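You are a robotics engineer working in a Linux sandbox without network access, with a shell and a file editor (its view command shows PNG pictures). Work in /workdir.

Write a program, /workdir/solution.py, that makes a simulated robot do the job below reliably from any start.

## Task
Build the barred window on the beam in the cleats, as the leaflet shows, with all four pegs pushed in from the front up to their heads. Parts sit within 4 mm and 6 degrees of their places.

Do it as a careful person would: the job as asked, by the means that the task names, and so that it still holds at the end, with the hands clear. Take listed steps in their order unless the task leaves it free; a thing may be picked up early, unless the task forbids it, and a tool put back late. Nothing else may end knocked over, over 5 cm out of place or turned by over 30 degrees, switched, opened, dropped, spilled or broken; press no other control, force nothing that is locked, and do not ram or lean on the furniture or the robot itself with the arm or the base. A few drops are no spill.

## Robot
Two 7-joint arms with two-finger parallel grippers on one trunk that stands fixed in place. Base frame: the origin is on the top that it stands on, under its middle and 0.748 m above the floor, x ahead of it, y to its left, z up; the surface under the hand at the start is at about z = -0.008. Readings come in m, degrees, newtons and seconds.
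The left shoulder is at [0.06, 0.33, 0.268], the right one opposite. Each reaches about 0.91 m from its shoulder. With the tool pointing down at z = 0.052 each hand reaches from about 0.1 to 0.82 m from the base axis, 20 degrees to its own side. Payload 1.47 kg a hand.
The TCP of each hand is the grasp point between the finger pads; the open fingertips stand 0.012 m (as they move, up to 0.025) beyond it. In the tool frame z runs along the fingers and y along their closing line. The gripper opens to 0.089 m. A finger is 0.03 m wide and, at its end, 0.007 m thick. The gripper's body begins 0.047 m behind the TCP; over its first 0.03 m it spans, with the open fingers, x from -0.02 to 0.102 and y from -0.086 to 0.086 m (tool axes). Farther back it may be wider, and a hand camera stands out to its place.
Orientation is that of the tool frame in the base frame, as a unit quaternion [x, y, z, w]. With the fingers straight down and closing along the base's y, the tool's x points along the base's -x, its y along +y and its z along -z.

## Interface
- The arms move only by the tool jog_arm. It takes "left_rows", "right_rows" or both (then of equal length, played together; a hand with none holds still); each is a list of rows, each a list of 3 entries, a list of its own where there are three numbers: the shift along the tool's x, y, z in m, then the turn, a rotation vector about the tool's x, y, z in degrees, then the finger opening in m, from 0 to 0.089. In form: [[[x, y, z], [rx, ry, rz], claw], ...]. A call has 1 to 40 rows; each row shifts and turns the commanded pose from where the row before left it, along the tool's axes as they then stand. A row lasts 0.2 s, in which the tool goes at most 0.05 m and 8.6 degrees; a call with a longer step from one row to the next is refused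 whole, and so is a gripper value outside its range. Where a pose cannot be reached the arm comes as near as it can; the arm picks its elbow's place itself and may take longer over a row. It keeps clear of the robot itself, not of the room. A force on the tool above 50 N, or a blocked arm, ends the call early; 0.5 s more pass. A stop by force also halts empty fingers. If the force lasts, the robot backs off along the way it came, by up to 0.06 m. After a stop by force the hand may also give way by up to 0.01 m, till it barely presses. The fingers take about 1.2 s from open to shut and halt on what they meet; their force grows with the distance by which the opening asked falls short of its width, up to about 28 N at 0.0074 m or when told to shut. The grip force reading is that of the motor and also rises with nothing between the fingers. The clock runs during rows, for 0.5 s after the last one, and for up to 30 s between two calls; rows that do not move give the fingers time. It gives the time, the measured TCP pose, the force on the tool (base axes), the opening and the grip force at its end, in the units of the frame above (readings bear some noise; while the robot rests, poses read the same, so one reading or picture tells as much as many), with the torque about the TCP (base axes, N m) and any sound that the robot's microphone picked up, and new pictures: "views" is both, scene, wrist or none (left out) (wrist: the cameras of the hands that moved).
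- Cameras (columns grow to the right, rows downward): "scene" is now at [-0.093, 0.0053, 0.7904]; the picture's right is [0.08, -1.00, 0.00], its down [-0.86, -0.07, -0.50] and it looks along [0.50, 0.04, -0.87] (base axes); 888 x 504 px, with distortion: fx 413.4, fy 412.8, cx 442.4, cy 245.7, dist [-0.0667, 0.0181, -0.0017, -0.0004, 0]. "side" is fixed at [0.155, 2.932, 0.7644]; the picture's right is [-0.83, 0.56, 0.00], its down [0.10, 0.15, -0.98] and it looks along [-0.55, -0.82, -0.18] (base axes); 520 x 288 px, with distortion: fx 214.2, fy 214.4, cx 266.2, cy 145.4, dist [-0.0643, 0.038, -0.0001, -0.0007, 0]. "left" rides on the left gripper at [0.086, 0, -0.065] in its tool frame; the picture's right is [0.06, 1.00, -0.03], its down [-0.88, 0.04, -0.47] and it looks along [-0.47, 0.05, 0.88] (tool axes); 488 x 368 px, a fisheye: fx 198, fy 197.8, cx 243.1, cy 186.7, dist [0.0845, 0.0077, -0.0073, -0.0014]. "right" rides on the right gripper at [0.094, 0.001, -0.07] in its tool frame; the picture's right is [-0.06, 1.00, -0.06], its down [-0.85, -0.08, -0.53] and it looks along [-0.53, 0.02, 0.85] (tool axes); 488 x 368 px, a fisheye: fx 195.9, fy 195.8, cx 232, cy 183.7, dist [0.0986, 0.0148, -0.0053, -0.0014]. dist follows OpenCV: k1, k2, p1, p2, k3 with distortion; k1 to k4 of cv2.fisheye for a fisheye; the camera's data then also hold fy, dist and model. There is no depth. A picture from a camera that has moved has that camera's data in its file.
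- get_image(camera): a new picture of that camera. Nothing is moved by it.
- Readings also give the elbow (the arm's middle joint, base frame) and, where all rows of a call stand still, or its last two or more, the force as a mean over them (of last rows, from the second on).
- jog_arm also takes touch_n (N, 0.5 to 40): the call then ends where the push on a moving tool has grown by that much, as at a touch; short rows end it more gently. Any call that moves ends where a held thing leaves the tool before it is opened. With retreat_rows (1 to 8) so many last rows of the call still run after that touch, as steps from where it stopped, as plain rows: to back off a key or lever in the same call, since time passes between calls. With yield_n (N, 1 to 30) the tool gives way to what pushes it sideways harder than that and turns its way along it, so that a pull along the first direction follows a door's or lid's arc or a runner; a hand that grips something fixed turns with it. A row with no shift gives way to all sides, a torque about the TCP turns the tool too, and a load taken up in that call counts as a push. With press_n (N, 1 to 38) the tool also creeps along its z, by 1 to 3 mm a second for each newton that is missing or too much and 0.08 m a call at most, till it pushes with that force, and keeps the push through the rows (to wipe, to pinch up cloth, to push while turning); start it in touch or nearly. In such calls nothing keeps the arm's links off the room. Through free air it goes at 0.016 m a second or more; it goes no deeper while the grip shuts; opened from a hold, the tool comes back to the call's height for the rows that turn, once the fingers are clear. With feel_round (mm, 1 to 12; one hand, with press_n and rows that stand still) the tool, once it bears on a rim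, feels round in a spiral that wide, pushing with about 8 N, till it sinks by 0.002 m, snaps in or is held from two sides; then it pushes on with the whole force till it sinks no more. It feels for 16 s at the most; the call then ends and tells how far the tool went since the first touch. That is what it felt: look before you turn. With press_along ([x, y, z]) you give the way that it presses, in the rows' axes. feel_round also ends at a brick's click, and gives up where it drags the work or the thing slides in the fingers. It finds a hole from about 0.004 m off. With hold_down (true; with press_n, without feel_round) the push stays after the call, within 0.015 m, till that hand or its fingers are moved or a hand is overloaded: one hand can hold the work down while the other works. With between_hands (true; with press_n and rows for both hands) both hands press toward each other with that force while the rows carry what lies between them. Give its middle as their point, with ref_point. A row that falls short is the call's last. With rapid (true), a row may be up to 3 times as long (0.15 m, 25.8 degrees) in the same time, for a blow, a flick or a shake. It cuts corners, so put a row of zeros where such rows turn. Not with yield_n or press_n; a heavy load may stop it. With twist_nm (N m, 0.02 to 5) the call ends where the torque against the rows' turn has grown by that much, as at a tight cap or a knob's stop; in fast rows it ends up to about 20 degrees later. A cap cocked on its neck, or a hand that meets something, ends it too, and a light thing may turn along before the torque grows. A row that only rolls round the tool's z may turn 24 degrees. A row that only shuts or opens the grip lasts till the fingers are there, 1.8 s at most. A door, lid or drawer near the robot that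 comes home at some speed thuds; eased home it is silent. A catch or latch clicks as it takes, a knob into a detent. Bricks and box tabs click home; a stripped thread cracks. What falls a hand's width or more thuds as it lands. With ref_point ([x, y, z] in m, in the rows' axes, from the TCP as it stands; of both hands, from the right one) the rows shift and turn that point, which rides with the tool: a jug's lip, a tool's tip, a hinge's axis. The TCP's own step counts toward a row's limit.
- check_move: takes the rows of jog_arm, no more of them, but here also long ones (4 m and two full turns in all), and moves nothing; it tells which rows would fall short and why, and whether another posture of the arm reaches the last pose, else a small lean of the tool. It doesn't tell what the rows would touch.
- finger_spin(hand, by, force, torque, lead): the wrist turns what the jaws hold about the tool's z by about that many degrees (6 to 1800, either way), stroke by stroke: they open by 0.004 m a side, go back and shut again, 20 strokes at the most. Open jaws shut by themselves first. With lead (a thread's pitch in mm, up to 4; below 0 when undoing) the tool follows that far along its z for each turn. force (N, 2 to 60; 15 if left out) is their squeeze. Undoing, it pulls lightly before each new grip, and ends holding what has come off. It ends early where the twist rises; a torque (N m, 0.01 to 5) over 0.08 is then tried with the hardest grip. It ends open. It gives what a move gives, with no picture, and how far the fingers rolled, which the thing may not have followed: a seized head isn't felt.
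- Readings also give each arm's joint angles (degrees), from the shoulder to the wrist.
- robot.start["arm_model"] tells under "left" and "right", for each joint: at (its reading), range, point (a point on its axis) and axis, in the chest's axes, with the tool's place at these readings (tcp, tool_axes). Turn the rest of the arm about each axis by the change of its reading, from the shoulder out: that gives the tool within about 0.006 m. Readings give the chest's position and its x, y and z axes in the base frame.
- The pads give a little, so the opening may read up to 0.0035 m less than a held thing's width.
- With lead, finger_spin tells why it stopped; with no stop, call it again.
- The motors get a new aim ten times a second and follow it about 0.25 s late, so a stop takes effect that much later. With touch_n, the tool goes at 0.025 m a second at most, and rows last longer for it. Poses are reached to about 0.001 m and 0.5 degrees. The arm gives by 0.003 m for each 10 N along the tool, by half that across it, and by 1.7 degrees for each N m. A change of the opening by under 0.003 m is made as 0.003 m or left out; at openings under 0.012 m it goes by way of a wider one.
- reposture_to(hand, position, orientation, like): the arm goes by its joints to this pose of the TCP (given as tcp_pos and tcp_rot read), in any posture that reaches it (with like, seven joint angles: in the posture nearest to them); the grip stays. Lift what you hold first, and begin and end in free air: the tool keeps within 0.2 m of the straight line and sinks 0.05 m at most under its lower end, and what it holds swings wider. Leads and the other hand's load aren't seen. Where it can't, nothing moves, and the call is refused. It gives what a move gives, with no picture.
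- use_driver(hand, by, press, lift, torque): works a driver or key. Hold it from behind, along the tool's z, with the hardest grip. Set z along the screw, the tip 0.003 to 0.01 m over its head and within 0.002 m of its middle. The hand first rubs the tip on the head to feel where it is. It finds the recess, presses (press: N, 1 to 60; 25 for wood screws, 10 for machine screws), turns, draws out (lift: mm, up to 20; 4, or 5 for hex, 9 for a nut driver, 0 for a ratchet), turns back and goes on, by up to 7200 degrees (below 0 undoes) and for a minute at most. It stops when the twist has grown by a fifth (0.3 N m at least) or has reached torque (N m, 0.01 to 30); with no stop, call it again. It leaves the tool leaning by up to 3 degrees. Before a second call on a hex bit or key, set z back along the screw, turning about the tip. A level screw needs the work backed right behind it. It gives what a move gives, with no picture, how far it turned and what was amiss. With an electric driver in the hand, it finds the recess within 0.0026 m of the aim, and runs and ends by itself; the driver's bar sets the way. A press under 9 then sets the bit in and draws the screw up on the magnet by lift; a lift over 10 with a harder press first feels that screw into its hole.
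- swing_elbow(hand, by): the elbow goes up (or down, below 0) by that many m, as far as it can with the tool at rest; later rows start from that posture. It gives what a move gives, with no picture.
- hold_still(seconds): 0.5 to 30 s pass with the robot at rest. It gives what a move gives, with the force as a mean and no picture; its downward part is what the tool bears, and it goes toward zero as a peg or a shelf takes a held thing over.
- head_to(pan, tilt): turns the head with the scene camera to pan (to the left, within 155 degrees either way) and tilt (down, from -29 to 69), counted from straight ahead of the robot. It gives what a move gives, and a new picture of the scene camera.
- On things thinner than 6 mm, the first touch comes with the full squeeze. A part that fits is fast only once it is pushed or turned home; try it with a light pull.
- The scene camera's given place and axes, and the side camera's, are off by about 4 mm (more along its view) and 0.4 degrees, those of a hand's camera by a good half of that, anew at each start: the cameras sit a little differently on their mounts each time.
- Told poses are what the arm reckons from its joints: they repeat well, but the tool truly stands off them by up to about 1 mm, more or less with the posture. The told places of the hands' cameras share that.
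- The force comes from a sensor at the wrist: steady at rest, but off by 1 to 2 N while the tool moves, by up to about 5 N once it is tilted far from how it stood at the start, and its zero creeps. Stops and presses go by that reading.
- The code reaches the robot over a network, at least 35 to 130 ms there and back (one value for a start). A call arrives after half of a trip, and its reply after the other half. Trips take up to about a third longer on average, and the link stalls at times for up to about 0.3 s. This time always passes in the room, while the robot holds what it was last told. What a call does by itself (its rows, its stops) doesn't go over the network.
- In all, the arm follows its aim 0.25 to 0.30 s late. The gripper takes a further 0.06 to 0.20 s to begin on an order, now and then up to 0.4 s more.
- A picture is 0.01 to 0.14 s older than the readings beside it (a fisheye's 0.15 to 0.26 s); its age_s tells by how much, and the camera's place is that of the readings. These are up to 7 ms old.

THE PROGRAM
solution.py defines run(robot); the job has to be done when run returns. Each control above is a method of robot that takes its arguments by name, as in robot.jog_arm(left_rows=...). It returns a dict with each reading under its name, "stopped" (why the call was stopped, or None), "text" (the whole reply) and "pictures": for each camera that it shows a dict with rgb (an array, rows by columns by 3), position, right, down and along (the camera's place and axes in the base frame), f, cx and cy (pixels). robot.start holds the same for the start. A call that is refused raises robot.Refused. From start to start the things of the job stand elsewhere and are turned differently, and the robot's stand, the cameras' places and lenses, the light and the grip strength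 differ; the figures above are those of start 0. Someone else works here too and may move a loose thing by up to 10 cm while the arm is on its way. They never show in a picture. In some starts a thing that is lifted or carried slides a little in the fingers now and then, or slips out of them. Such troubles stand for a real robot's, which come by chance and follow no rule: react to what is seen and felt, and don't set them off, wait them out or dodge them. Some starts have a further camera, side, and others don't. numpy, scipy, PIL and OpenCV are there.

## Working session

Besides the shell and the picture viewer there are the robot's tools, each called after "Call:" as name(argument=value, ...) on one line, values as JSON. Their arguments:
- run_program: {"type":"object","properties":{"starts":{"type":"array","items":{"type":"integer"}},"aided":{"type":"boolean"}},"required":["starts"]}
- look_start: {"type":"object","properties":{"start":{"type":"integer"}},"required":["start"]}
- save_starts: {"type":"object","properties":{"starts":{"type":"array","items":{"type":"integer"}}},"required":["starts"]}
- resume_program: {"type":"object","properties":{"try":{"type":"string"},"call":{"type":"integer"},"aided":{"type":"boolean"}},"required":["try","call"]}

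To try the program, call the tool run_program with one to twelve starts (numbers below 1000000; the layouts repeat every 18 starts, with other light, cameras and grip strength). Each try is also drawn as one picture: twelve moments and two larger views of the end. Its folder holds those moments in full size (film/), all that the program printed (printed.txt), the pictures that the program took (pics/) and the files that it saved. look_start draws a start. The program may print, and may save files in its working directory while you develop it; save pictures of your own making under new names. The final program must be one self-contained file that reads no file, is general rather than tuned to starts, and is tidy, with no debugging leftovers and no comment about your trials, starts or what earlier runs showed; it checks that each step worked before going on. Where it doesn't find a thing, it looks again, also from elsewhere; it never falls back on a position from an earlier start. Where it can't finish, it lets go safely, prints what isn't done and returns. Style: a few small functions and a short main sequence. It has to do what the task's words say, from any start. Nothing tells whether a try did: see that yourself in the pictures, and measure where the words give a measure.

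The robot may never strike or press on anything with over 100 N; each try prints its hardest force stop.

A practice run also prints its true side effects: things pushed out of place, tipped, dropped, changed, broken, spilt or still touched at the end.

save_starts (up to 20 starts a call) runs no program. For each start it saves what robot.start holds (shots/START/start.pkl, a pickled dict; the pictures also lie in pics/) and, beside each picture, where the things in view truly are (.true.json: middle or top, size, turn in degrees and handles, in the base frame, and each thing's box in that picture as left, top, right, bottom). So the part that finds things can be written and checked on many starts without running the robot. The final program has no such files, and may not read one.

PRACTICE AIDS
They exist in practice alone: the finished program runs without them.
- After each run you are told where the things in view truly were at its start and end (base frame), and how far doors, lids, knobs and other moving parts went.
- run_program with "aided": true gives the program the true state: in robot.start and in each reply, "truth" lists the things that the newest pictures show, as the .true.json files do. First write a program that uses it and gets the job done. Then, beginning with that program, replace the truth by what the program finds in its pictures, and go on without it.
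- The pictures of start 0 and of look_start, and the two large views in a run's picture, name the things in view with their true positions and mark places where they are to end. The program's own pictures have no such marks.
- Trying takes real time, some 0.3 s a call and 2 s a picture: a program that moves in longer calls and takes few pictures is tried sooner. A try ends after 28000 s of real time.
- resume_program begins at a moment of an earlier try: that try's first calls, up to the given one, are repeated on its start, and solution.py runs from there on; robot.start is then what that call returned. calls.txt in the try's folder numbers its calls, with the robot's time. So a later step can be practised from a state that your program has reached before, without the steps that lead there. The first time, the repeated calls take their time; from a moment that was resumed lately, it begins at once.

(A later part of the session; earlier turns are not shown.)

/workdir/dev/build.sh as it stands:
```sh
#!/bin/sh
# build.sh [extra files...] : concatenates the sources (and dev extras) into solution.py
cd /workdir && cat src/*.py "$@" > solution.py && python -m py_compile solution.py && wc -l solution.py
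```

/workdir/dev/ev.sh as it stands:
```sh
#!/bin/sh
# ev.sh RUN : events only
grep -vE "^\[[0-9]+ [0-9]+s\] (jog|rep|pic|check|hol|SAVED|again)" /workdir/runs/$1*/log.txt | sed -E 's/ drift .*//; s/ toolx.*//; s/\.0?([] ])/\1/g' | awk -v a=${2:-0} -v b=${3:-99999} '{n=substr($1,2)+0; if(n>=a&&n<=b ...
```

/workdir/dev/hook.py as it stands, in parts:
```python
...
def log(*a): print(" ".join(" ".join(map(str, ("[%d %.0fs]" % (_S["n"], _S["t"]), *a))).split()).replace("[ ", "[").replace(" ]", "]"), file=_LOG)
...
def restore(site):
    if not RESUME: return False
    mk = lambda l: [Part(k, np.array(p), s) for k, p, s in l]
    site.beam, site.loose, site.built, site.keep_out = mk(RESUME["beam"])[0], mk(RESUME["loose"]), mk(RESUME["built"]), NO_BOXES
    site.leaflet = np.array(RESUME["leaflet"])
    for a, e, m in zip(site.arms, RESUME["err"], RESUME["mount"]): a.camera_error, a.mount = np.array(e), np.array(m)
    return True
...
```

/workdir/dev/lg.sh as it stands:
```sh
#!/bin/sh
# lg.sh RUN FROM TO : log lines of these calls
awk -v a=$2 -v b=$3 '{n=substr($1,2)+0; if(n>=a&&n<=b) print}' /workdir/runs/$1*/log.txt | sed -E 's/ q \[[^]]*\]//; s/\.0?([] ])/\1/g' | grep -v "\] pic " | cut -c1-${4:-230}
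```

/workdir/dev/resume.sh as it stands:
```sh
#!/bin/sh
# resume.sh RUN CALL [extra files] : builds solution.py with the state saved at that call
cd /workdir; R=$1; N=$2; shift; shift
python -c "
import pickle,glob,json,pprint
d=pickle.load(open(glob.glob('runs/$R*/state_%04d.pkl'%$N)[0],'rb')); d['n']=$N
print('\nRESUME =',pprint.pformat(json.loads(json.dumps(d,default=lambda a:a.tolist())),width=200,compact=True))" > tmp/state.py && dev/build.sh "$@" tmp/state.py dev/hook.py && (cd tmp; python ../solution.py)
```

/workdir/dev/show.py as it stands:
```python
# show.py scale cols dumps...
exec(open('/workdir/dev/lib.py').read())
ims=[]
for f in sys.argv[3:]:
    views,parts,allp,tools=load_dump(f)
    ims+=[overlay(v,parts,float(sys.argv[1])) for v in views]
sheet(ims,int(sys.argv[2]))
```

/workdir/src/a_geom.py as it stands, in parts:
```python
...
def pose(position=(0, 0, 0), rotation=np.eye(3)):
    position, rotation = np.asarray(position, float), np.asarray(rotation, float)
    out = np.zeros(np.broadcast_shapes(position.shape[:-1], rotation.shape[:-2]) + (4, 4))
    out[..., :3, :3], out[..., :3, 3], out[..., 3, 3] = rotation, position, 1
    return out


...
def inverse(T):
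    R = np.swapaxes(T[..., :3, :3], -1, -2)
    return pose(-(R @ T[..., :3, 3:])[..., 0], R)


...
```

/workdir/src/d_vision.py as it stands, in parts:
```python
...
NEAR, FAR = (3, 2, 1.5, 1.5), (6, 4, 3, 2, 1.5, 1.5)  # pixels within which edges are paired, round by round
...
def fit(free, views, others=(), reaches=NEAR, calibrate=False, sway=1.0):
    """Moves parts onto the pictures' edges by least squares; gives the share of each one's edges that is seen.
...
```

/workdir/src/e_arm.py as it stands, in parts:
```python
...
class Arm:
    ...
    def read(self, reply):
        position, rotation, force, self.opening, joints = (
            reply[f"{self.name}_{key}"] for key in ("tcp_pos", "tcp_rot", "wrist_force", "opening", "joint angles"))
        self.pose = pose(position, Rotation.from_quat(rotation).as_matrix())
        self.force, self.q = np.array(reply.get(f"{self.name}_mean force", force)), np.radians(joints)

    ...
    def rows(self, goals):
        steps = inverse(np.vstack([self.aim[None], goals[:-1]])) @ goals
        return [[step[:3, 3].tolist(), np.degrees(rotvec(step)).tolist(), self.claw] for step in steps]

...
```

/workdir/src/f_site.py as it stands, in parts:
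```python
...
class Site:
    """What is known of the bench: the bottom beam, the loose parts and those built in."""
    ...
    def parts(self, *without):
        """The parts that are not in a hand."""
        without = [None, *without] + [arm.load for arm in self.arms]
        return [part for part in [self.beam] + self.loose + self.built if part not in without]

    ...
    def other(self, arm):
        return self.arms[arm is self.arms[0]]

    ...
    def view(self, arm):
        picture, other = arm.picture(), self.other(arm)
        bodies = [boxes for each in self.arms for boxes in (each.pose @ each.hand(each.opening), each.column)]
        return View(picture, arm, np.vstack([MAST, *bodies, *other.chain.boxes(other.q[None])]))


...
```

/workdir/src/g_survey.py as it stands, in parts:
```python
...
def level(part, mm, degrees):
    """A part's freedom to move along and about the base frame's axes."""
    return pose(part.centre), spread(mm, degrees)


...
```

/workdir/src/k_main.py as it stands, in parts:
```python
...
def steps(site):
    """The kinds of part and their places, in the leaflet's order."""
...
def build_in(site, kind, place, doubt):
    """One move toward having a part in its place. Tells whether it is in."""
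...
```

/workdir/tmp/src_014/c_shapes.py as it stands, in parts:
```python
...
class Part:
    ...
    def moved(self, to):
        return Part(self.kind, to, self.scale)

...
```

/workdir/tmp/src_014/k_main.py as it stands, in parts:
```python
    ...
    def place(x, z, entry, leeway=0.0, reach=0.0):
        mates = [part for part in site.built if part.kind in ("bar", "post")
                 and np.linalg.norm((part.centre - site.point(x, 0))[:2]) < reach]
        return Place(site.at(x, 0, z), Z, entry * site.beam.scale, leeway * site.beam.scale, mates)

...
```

```bash
cd /workdir && dev/ev.sh 017; dev/lg.sh 017 0 9999 | grep -E "touch_n': (7|20|36)"
```

```text
[607 978s] PLAN peg right cost 2.1 from [-0.09 -0.094 0.007] to [-0.156 -0.031 0.023] tilts 19 20
[616 992s] take peg 0.57 [2.1 0 -0] 2.7
[631 1013s] sight peg 0.47 [] dhold [-0.2 -0.5 0.2] [-0 -2.7 -1.1]
[634 1015s] sight peg 0.57 [] dhold [1.9 0.2 1.2] [0.3 -0.9 0.4]
[637 1022s] out 28.5 of 45 goal 21 20
[645 1031s] SEEN peg 0.6 [-0.8 -28.9 1.3] [0.1 0.4 1.1]
[645 1031s] PUSH right 1.4 [[-0.91 -0 0.41] [-0.29 0.71 -0.65]]
[651 1052s] TROUBLE the arm was stopped on its way
[657 1061s] SEEN peg 0.72 [-0.3 0.2 0.2] [0.6 -0.1 0.2]
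[657 1061s] PLAN peg left cost 2.3 from [0.04 -0.08 0.008] to [0.156 -0.031 0.023] tilts 21 20
[669 1078s] take peg 0.27 [0.3 -0.1 -0.2] 1.5
[669 1078s] TROUBLE a peg is no longer where it was
[681 1094s] locate peg 0.48 [-0.187 -0.071 -0.98 0.116 0.005 0.228]
[701 1116s] locate peg 0.51 [0.528 -0.015 0.849 0.155 0.04 0.067]
[701 1116s] PLAN peg right cost 2.7 from [-0.049 -0.092 0.007] to [0.156 -0.031 0.023] tilts 21 20
[708 1130s] take peg 0.41 [1 -0.9 0] 2.3
[723 1149s] sight peg 0.65 [] dhold [2.2 -0.9 -2.7] [-0.5 1.1 0.1]
[726 1152s] sight peg 0.79 [] dhold [-1.1 -0.6 1.7] [-0.5 -1.2 0.5]
[729 1159s] out 20.8 of 45 goal 15 20
[740 1174s] SEEN peg 0.74 [0.1 -21.5 0.6] [0.8 -1.9 0.9]
[740 1174s] PUSH right 1.2 [[-1 -0 0.07] [-0.05 0.71 -0.71]]
[760 1214s] SEEN peg 0.23 [5.8 -42.3 0.6] [-0.5 0.2 0.6]
[780 1240s] locate peg 0.55 [0.003 0.069 -0.998 0.044 -0.064 0.011]
[797 1270s] locate peg 0.56 [0.048 -0.116 -0.992 0.079 -0.008 0.226]
[797 1270s] PLAN peg left cost 3.4 from [0.079 -0.008 0.226] to [0.156 -0.031 0.023] tilts 23 20
[801 1286s] take peg 0.15 [-0.9 2.4 0.1] 6.5
[801 1286s] TROUBLE a peg is no longer where it was
[807 1296s] SEEN peg 0.28 [-4.3 0.9 1.4] [-0.2 -0.5 0.1]
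[827 1320s] locate peg 0.65 [-0.207 -0.248 -0.946 -0.127 0.033 0.223]
[841 1340s] locate peg 0.46 [-0.728 0.083 0.681 -0.174 0.045 0.05]
[841 1340s] PLAN peg right cost 4.2 from [0.155 0.04 0.067] to [0.156 -0.031 0.023] tilts 51 50
[850 1358s] take peg 0.06 [-0.8 -1 0.1] 0.7
[850 1358s] TROUBLE a peg is no longer where it was
[862 1375s] SEEN peg 0.22 [-2.1 -1.3 2.7] [-0.7 -0.1 0.5]
[879 1395s] locate peg 0.32 [-0.069 0.89 0.452 0.07 0.202 0.001]
[888 1415s] locate peg 0.31 [-0.002 -0.08 -0.997 0.018 0.238 -0.002]
[933 1466s] locate peg 0.55 [-0.396 -0.52 0.757 0.404 -0.303 0.033]
[947 1496s] locate peg 0.45 [-0.351 0.795 0.495 0.43 -0.304 0.029]
[947 1496s] PLAN peg right cost 6.4 from [0.081 -0.096 0.008] to [0.156 -0.031 0.023] tilts 49 50
[954 1513s] take peg 0.3 [3.9 -4.9 -0] 1.6
[959 1519s] TROUBLE the fingers missed a peg
[968 1534s] SEEN peg 0.49 [0.8 3.8 1.2] [0.1 0.7 0.2]
[968 1534s] PLAN peg left cost 2.9 from [-0.174 0.045 0.05] to [-0.156 -0.031 0.195] tilts 61 14
[980 1552s] take peg 0.33 [2.9 -1.1 0.1] 0.1
[985 1560s] TROUBLE the fingers missed a peg
[997 1572s] SEEN peg 0.32 [-0.5 -29.7 3.3] [1.3 0.4 2.1]
[1017 1597s] locate peg 0.42 [0.334 -0.043 -0.942 -0.362 0.059 0.048]
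[1026 1615s] locate peg 0.25 [0.073 -0.043 0.996 -0.384 0.077 0.043]
[1056 1655s] locate peg 0.62 [0.214 0.969 0.122 -0.244 -0.377 0.015]
[1076 1692s] locate peg 0.4 [-0.04 -0.055 -0.998 -0.248 -0.369 0.004]
[1076 1692s] PLAN peg right cost 4.7 from [0.43 -0.304 0.029] to [-0.156 -0.031 0.195] tilts 64 25
[1082 1707s] TROUBLE there is no free way
[1082 1707s] PLAN peg right cost 5.1 from [0.43 -0.304 0.029] to [-0.156 -0.031 0.195] tilts 64 25
[1088 1714s] TROUBLE there is no free way
[1088 1714s] PLAN peg right cost 5.1 from [0.43 -0.304 0.029] to [-0.156 -0.031 0.195] tilts 64 25
[1089 1716s] TROUBLE there is no free way
[1089 1716s] PLAN peg right cost 5.4 from [0.43 -0.304 0.029] to [-0.156 -0.031 0.195] tilts 64 25
[1090 1718s] TROUBLE there is no free way
[1090 1718s] PLAN peg right cost 5.4 from [0.43 -0.304 0.029] to [-0.156 -0.031 0.195] tilts 64 25
[1091 1720s] TROUBLE there is no free way
[1091 1720s] PLAN peg right cost 5.6 from [0.43 -0.304 0.029] to [-0.156 -0.031 0.195] tilts 64 25
[1092 1722s] TROUBLE there is no free way
[1092 1722s] PLAN peg right cost 6.3 from [0.43 -0.304 0.029] to [-0.156 -0.031 0.195] tilts 64 25
[1093 1724s] TROUBLE there is no free way
[1093 1724s] PLAN peg right cost 6.1 from [0.43 -0.304 0.029] to [-0.156 -0.031 0.195] tilts 64 25
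[1094 1726s] TROUBLE there is no free way
[1094 1726s] PLAN peg right cost 5.9 from [0.43 -0.304 0.029] to [-0.156 -0.031 0.195] tilts 64 25
[1095 1728s] TROUBLE there is no free way
[1095 1728s] PLAN peg right cost 5.7 from [0.43 -0.304 0.029] to [-0.156 -0.031 0.195] tilts 64 25
[1096 1730s] TROUBLE there is no free way
[1096 1730s] PLAN peg right cost 5.1 from [0.43 -0.304 0.029] to [-0.156 -0.031 0.195] tilts 64 25
[1097 1732s] TROUBLE there is no free way
[1097 1732s] Traceback (most recent call last): File "solution.py", line 1712, in run try: _run(spy) ~~~~^^^^^ File "solution.py",
[636 1020s] jog right 17 {'touch_n': 7} p [-156.8 -78.4 47.3] t17 e [-0.5 -15.1 0.4] [0.4 -0.1 0] F [-1.1 2.7 0.2] M [0.04 -0.11 -0.01] w 15.2 stopped in row 12 (right hand): TOUCH
[637 1022s] jog right 8 {'touch_n': 20} p [-157.2 -71.9 47.3] t16 e [-0.4 -8.4 -0] [-0.2 -0.2 0.2] F [0.6 -5 1.8] M [-0.05 -0.12 -0.09] w 15.2
[649 1045s] jog right 26 {'touch_n': 36} p [-151.9 -74.3 32.4] t50 e [-0.2 -36.2 -0.2] [-0.1 0.1 0.4] F [-1.3 -4 0.3] M [-0.16 -0.25 -0.2] w 0.0
[650 1051s] jog right 25 {'touch_n': 36} p [-152.5 -59.6 31.8] t49 e [-0.8 -21.5 -0.8] [-0.8 -0.2 1.5] F [7.4 -24.1 3.5] M [-0.11 -0.25 -0.3] w 0.0
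[728 1156s] jog right 20 {'touch_n': 7} p [155.1 -81.2 47.6] t20 e [0.6 -24.3 0.2] [-0.2 0.1 0.3] F [-0.8 2.6 -0.2] M [0 -0.12 -0.05] w 15.2 stopped in row 10 (right hand): TOUCH
[729 1159s] jog right 13 {'touch_n': 20} p [155.2 -63.7 47.5] t19 e [0.1 -6.5 -0.1] [-0.6 -0.1 0.1] F [-0.8 -10.7 1.7] M [-0.22 -0.09 -0.03] w 15.2
[749 1195s] jog right 23 {'touch_n': 36} p [155.9 -71.3 33.2] t45 e [-1 -33.2 -0.3] [-0.1 -0.2 0.3] F [-1.1 -10.1 2.7] M [-0.19 -0.21 -0.2] w 0.0
[750 1200s] jog right 22 {'touch_n': 36} p [159 -38.3 32.9] t45 e [2.1 -0.2 -0.6] [-0.1 -0.2 0.1] F [1.5 -8.4 2.5] M [-0.19 -0.22 -0.26] w 0.0
```

```bash
cd /workdir && dev/lg.sh 017 635 639; dev/lg.sh 017 648 652 330; dev/lg.sh 017 727 731;  dev/lg.sh 017 748 752; python dev/show.py 1.25 2 runs/017*/c_0657.pkl runs/017*/c_0760.pkl
```

```text
[635 1017s] jog right 3 p [-157.1 -96.9 47.6] t17 e [-0.7 -0 0.7] [0.2 -0.2 0.2] F [-0.5 0 0.4] M [0 -0.1 -0.03] w 15.2
[636 1020s] jog right 17 {'touch_n': 7} p [-156.8 -78.4 47.3] t17 e [-0.5 -15.1 0.4] [0.4 -0.1 0] F [-1.1 2.7 0.2] M [0.04 -0.11 -0.01] w 15.2 stopped in row 12 (right hand): TOUCH
[637 1022s] jog right 8 {'touch_n': 20} p [-157.2 -71.9 47.3] t16 e [-0.4 -8.4 -0] [-0.2 -0.2 0.2] F [0.6 -5 1.8] M [-0.05 -0.12 -0.09] w 15.2
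[637 1022s] out 28.5 of 45 goal 21 20
[638 1024s] jog right 1 p [-157 -71.4 47.3] t16 e [0.3 0.4 0] [-0.2 -0.2 0.2] F [-0.6 -0.1 0.3] M [0.01 -0.12 -0.03] w 23.2
[639 1026s] jog right 7 p [-156.1 -102.8 58.8] t16 e [1.1 5.7 -1] [-0.2 -0.2 0.2] F [-0.7 0.2 0.4] M [-0.03 -0.12 -0.03] w 23.2
[648 1039s] jog right 26 p [-152.4 -99 33] t50 e [-0.7 -0 0.4] [0 0.1 0.1] F [-1.9 0.9 1] M [-0.16 -0.25 -0.16] w 0.0
[649 1045s] jog right 26 {'touch_n': 36} p [-151.9 -74.3 32.4] t50 e [-0.2 -36.2 -0.2] [-0.1 0.1 0.4] F [-1.3 -4 0.3] M [-0.16 -0.25 -0.2] w 0.0
[650 1051s] jog right 25 {'touch_n': 36} p [-152.5 -59.6 31.8] t49 e [-0.8 -21.5 -0.8] [-0.8 -0.2 1.5] F [7.4 -24.1 3.5] M [-0.11 -0.25 -0.3] w 0.0
[651 1052s] jog right 4 p [-151.9 -74.6 33] t51 e [-0.2 24.4 0.4] [0.7 0.3 -1.6] F [-2.1 0.9 0.8] M [-0.16 -0.25 -0.19] w 0.0
[651 1052s] TROUBLE the arm was stopped on its way
[727 1154s] jog right 3 p [155.1 -96.9 47.9] t20 e [0.5 -0.3 0.5] [-0 0.1 0.1] F [-0.5 0.1 0.4] M [-0.02 -0.08 -0.04] w 15.2
[728 1156s] jog right 20 {'touch_n': 7} p [155.1 -81.2 47.6] t20 e [0.6 -24.3 0.2] [-0.2 0.1 0.3] F [-0.8 2.6 -0.2] M [0 -0.12 -0.05] w 15.2 stopped in row 10 (right hand): TOUCH
[729 1159s] jog right 13 {'touch_n': 20} p [155.2 -63.7 47.5] t19 e [0.1 -6.5 -0.1] [-0.6 -0.1 0.1] F [-0.8 -10.7 1.7] M [-0.22 -0.09 -0.03] w 15.2
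[729 1159s] out 20.8 of 45 goal 15 20
[730 1161s] jog right 1 p [155.2 -63.6 47.4] t19 e [-0 0.1 -0.1] [-0.6 -0.1 0.1] F [-0.7 0 0.3] M [0 -0.12 -0.04] w 23.2
[731 1163s] jog right 7 p [155.6 -96.3 60.4] t20 e [0.6 4.8 0.7] [-0.1 -0.1 0.1] F [-0.6 0.4 0.5] M [-0.06 -0.12 -0.04] w 23.2
[748 1190s] jog right 16 p [155.6 -91.6 33.6] t45 e [-1.2 0 0.1] [0.2 -0 0.1] F [-1.7 0.8 1.2] M [-0.19 -0.2 -0.18] w 0.0
[749 1195s] jog right 23 {'touch_n': 36} p [155.9 -71.3 33.2] t45 e [-1 -33.2 -0.3] [-0.1 -0.2 0.3] F [-1.1 -10.1 2.7] M [-0.19 -0.21 -0.2] w 0.0
[750 1200s] jog right 22 {'touch_n': 36} p [159 -38.3 32.9] t45 e [2.1 -0.2 -0.6] [-0.1 -0.2 0.1] F [1.5 -8.4 2.5] M [-0.19 -0.22 -0.26] w 0.0
[751 1202s] jog right 6 p [157.5 -87.7 33.2] t45 e [0.7 3.9 -0.3] [0.2 -0 0.1] F [-1.9 0.8 1.5] M [-0.23 -0.23 -0.21] w 0.0
```

View /workdir/tmp/m.png

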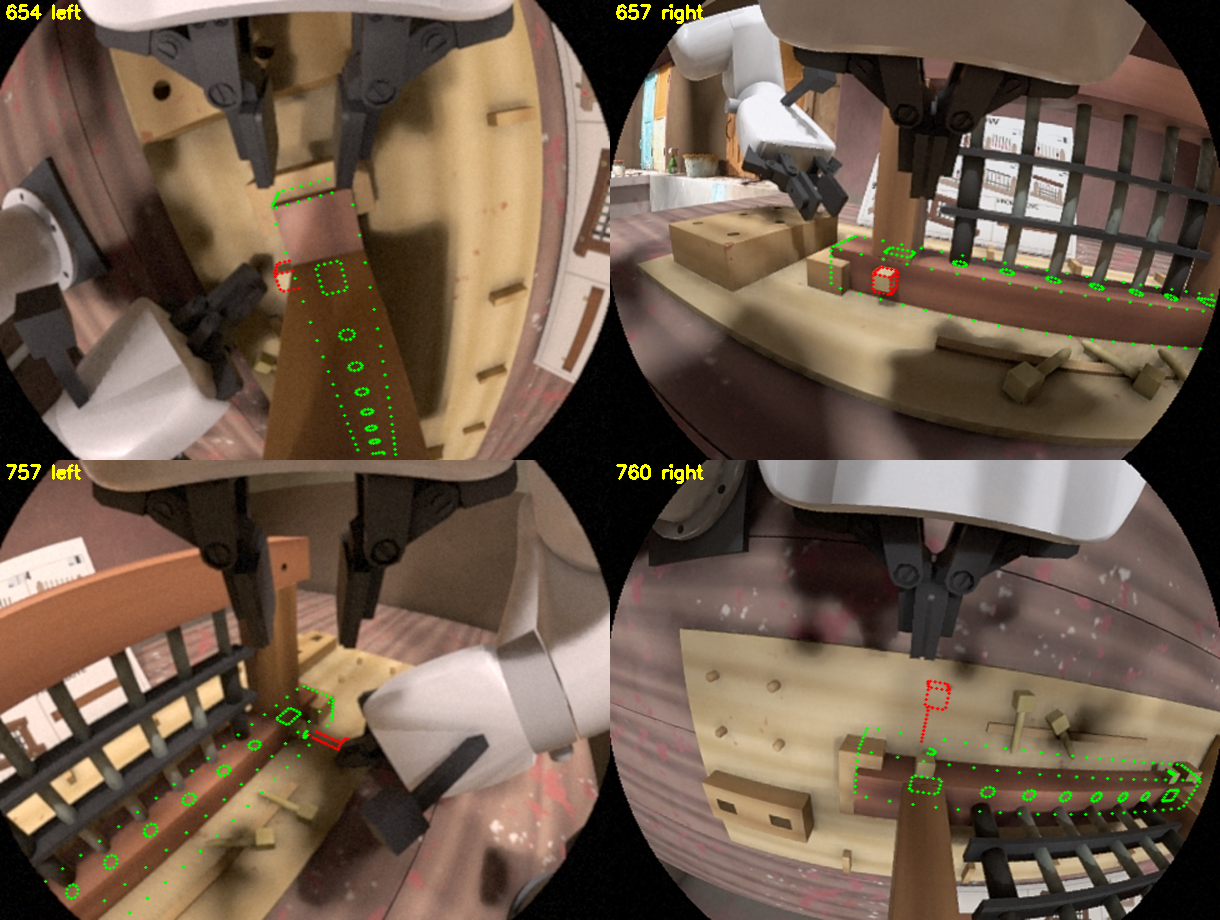

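```bash
cd /workdir && cat > tmp/exp1.py <<'E'

def _probe(site, arm, out, n, d=0.002):
    top = [p for p in site.built if p.kind == "top beam"][0]
    t, b = top.moved(top.pose), site.beam.moved(site.beam.pose)
    W = inverse(site.beam.pose); goal = arm.aim; f0 = arm.force; p0 = arm.pose
    for k in range(n):
        goal = pose(-d * out) @ goal
        r = arm.robot.r.jog_arm(**{arm.name + "_rows": arm.rows(goal[None])}); arm.read(r); arm.aim = goal
        f1 = (arm.force - f0) @ out; e1 = (arm.pose - goal)[:3, 3] @ out
        r2 = arm.robot.r.hold_still(seconds=1); arm.read(r2)
        v = [site.view(site.other(arm))]
        fit([(t, *level(t, 3, 1.5)), (b, *level(b, (1, 3, 0.3), (1, 0, 0.5)))], v, site.parts(top, site.beam), FAR)
        log("P %2d went %.1f lag %.1f F %.1f then %.1f %.1f" % (k, (p0 - arm.pose)[:3, 3] @ out * 1000, e1 * 1000, f1, (arm.force - f0) @ out, (arm.pose - goal)[:3, 3] @ out * 1000),
            "top", ((W @ t.pose - W @ top.pose)[1:3, 3] * 1000).round(1), "beam", ((W @ b.pose)[1, 3] * 1000).round(1), r["stopped"] or "")
        if abs((W @ t.pose - W @ top.pose)[1, 3]) > 0.012 or f1 > 33: break
def run(robot):
    global slide_in
    site = Site(robot); restore(site)
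    slide_in = lambda arm, place, goal: _probe(site, arm, place.out, 18) or True
    pl = [p for k, p in steps(site) if k == "peg"]
    build_in(site, "peg", pl[0], 0); site.lost = []
    build_in(site, "peg", pl[3], 0)
E
dev/resume.sh 014_start31 604 tmp/exp1.py
```

```text
1737 solution.py
```

Call:
resume_program(try="014_start31", call=604)

```text
start 31: the program ran to its end; ended at 1063 s after 85 calls; force stops 0; side effects: none; picture: runs/018_start31/film.png
truly, at the start (base frame, m): teak window post middle [0.378, -0.187, 0.1], turned 20.0 degrees; teak window post middle [0.42, -0.308, 0.1], turned -53.0 degrees; grey window bar middle [0.316, 0.427, 0.095], turned -161.0 degrees; grey window bar middle [0.377, 0.421, 0.095], turned -30.0 degrees; grey window bar middle [0.438, 0.414, 0.095], turned 152.0 degrees; grey window bar middle [0.309, 0.362, 0.095], turned -140.0 degrees; grey window bar middle [0.37, 0.355, 0.095], turned 148.0 degrees; grey window bar middle [0.431, 0.349, 0.095], turned 51.0 degrees; black bar collar middle [0.112, -0.12, 0.013], turned -4.0 degrees; black bar collar middle [0.214, -0.106, 0.021], turned -131.0 degrees; black tie strap middle [0.508, 0.184, 0.016], turned 86.0 degrees; black bar collar middle [0.229, -0.331, 0.021], turned -146.0 degrees; black bar collar middle [0.287, -0.275, 0.021], turned 80.0 degrees; black tie strap middle [0.481, -0.1, 0.016], turned -98.0 degrees; teak top beam middle [0.417, 0.061, 0.019], turned 87.0 degrees; bamboo peg middle [0.278, 0.156, 0.008], turned -93.0 degrees
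truly, at the end (base frame, m): teak window post middle [0.356, 0.214, 0.109], turned 84.0 degrees; teak window post middle [0.323, -0.096, 0.109], turned -96.0 degrees; grey window bar middle [0.345, 0.119, 0.108], turned 155.0 degrees; grey window bar middle [0.341, 0.079, 0.108], turned -119.0 degrees; grey window bar middle [0.333, -0.002, 0.108], turned -141.0 degrees; grey window bar middle [0.328, -0.042, 0.108], turned 99.0 degrees; grey window bar middle [0.337, 0.039, 0.108], turned 37.0 degrees; black bar collar middle [0.329, -0.042, 0.059], turned 60.0 degrees; black tie strap middle [0.339, 0.059, 0.083], turned 84.0 degrees; black bar collar middle [0.329, -0.042, 0.106], turned -125.0 degrees; black tie strap middle [0.338, 0.058, 0.13], turned -96.0 degrees; teak top beam middle [0.339, 0.058, 0.199], turned 84.0 degrees; bamboo peg middle [0.328, 0.217, 0.023], turned -95.0 degrees; bamboo peg middle [0.267, 0.1, 0.008], turned -141.0 degrees; bamboo peg middle [0.273, 0.042, 0.008], turned -52.0 degrees; bamboo peg middle [0.258, -0.011, 0.008], turned -89.0 degrees
te, plan)
    ~~~~^^^^^^^^^^^^
  File "solution.py", line 1194, in take
    stand_aside(site, site.other(arm), arm.boxes(np.linspace(plan.q_take, plan.q_give, 4)))
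    ~~~~~~~~~~~^^^^^^^^^^^^^^^^^^^^^^^^^^^^^^^^^^^^^^^^^^^^^^^^^^^^^^^^^^^^^^^^^^^^^^^^^^^^
  File "solution.py", line 913, in stand_aside
    go_to_best(site, arm, goals, 6 * np.maximum(0, 0.5 - away), keep_clear)
    ~~~~~~~~~~^^^^^^^^^^^^^^^^^^^^^^^^^^^^^^^^^^^^^^^^^^^^^^^^^^^^^^^^^^^^^
  File "solution.py", line 881, in go_to_best
    raise NoWay("there is no place for the hand")
<run_path>.NoWay: there is no place for the hand

calls 653 robot 1063s real 181s cpu 13s
```

```bash
cd /workdir && dev/ev.sh 018 | cut -d' ' -f3-
```

```text
PLAN peg right cost 2.1 from [-0.09 -0.094 0.007] to [-0.156 -0.031 0.023] tilts 19 20
take peg 0.58 [1.5 0 -0.1] 3.0
sight peg 0.55 [] dhold [1.7 0.7 -1.9] [0.7 0.4 0.8]
P 0 went 2.1 lag -0.4 F -0.2 then -0 -0.2 top [-1.1 -0.5] beam 0.8
P 1 went 4 lag -0.3 F 0 then 0.1 -0.1 top [-1.7 -0.5] beam 0.9
P 2 went 6.2 lag -0.5 F 0 then -0 -0.3 top [-2 -0.5] beam 0.7
P 3 went 8 lag -0.1 F 0.4 then 0.4 -0.1 top [-2.9 -0.9] beam 0.8
P 4 went 8.2 lag 1.7 F 2.8 then 2.8 1.7 top [-2.5 -3.6] beam 0.6
P 5 went 9.2 lag 2.8 F 4.2 then 4.2 2.7 top [-2.4 -4.6] beam 0.6
P 6 went 11 lag 3.2 F 4.4 then 4.3 2.9 top [-2.5 -4.7] beam 0.9
P 7 went 12.5 lag 3.5 F 4.5 then 4.6 3.4 top [-2.6 -3.8] beam 0.9
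P 8 went 15.2 lag 2.8 F 4.6 then 4.6 2.7 top [-2.8 -4.6] beam 1.1
P 9 went 16.5 lag 3.5 F 4.4 then 4.5 3.4 top [-3.3 -5] beam 1.2
P 10 went 19.3 lag 2.7 F 4.9 then 4.7 2.6 top [-3 -6.2] beam 1.1
P 11 went 20.8 lag 3 F 4.8 then 4.8 3 top [-3.2 -5.8] beam 1.0
P 12 went 22.7 lag 3.2 F 4.6 then 4.6 3.1 top [-3.1 -6.2] beam 1.1
P 13 went 25.2 lag 2.8 F 4.7 then 4.6 2.7 top [-3.4 -5.6] beam 1.1
P 14 went 26.2 lag 3.7 F 4.7 then 4.7 3.6 top [-3 -6.4] beam 1.2
P 15 went 28.8 lag 3.1 F 4.9 then 4.7 3 top [-2.5 -7.4] beam 0.9
P 16 went 30.2 lag 3.6 F 4.8 then 4.6 3.6 top [-2.2 -7.8] beam 0.9
P 17 went 33 lag 3.2 F 4.7 then 4.4 2.9 top [-2.4 -7.4] beam 1.1
PLAN peg right cost 1.7 from [0.081 -0.096 0.008] to [0.156 -0.031 0.195] tilts 2 0
Traceback (most recent call last): File "solution.py", line 1734, in run try: _run(spy) ~~~~^^^^^ File "solution.py", 
```

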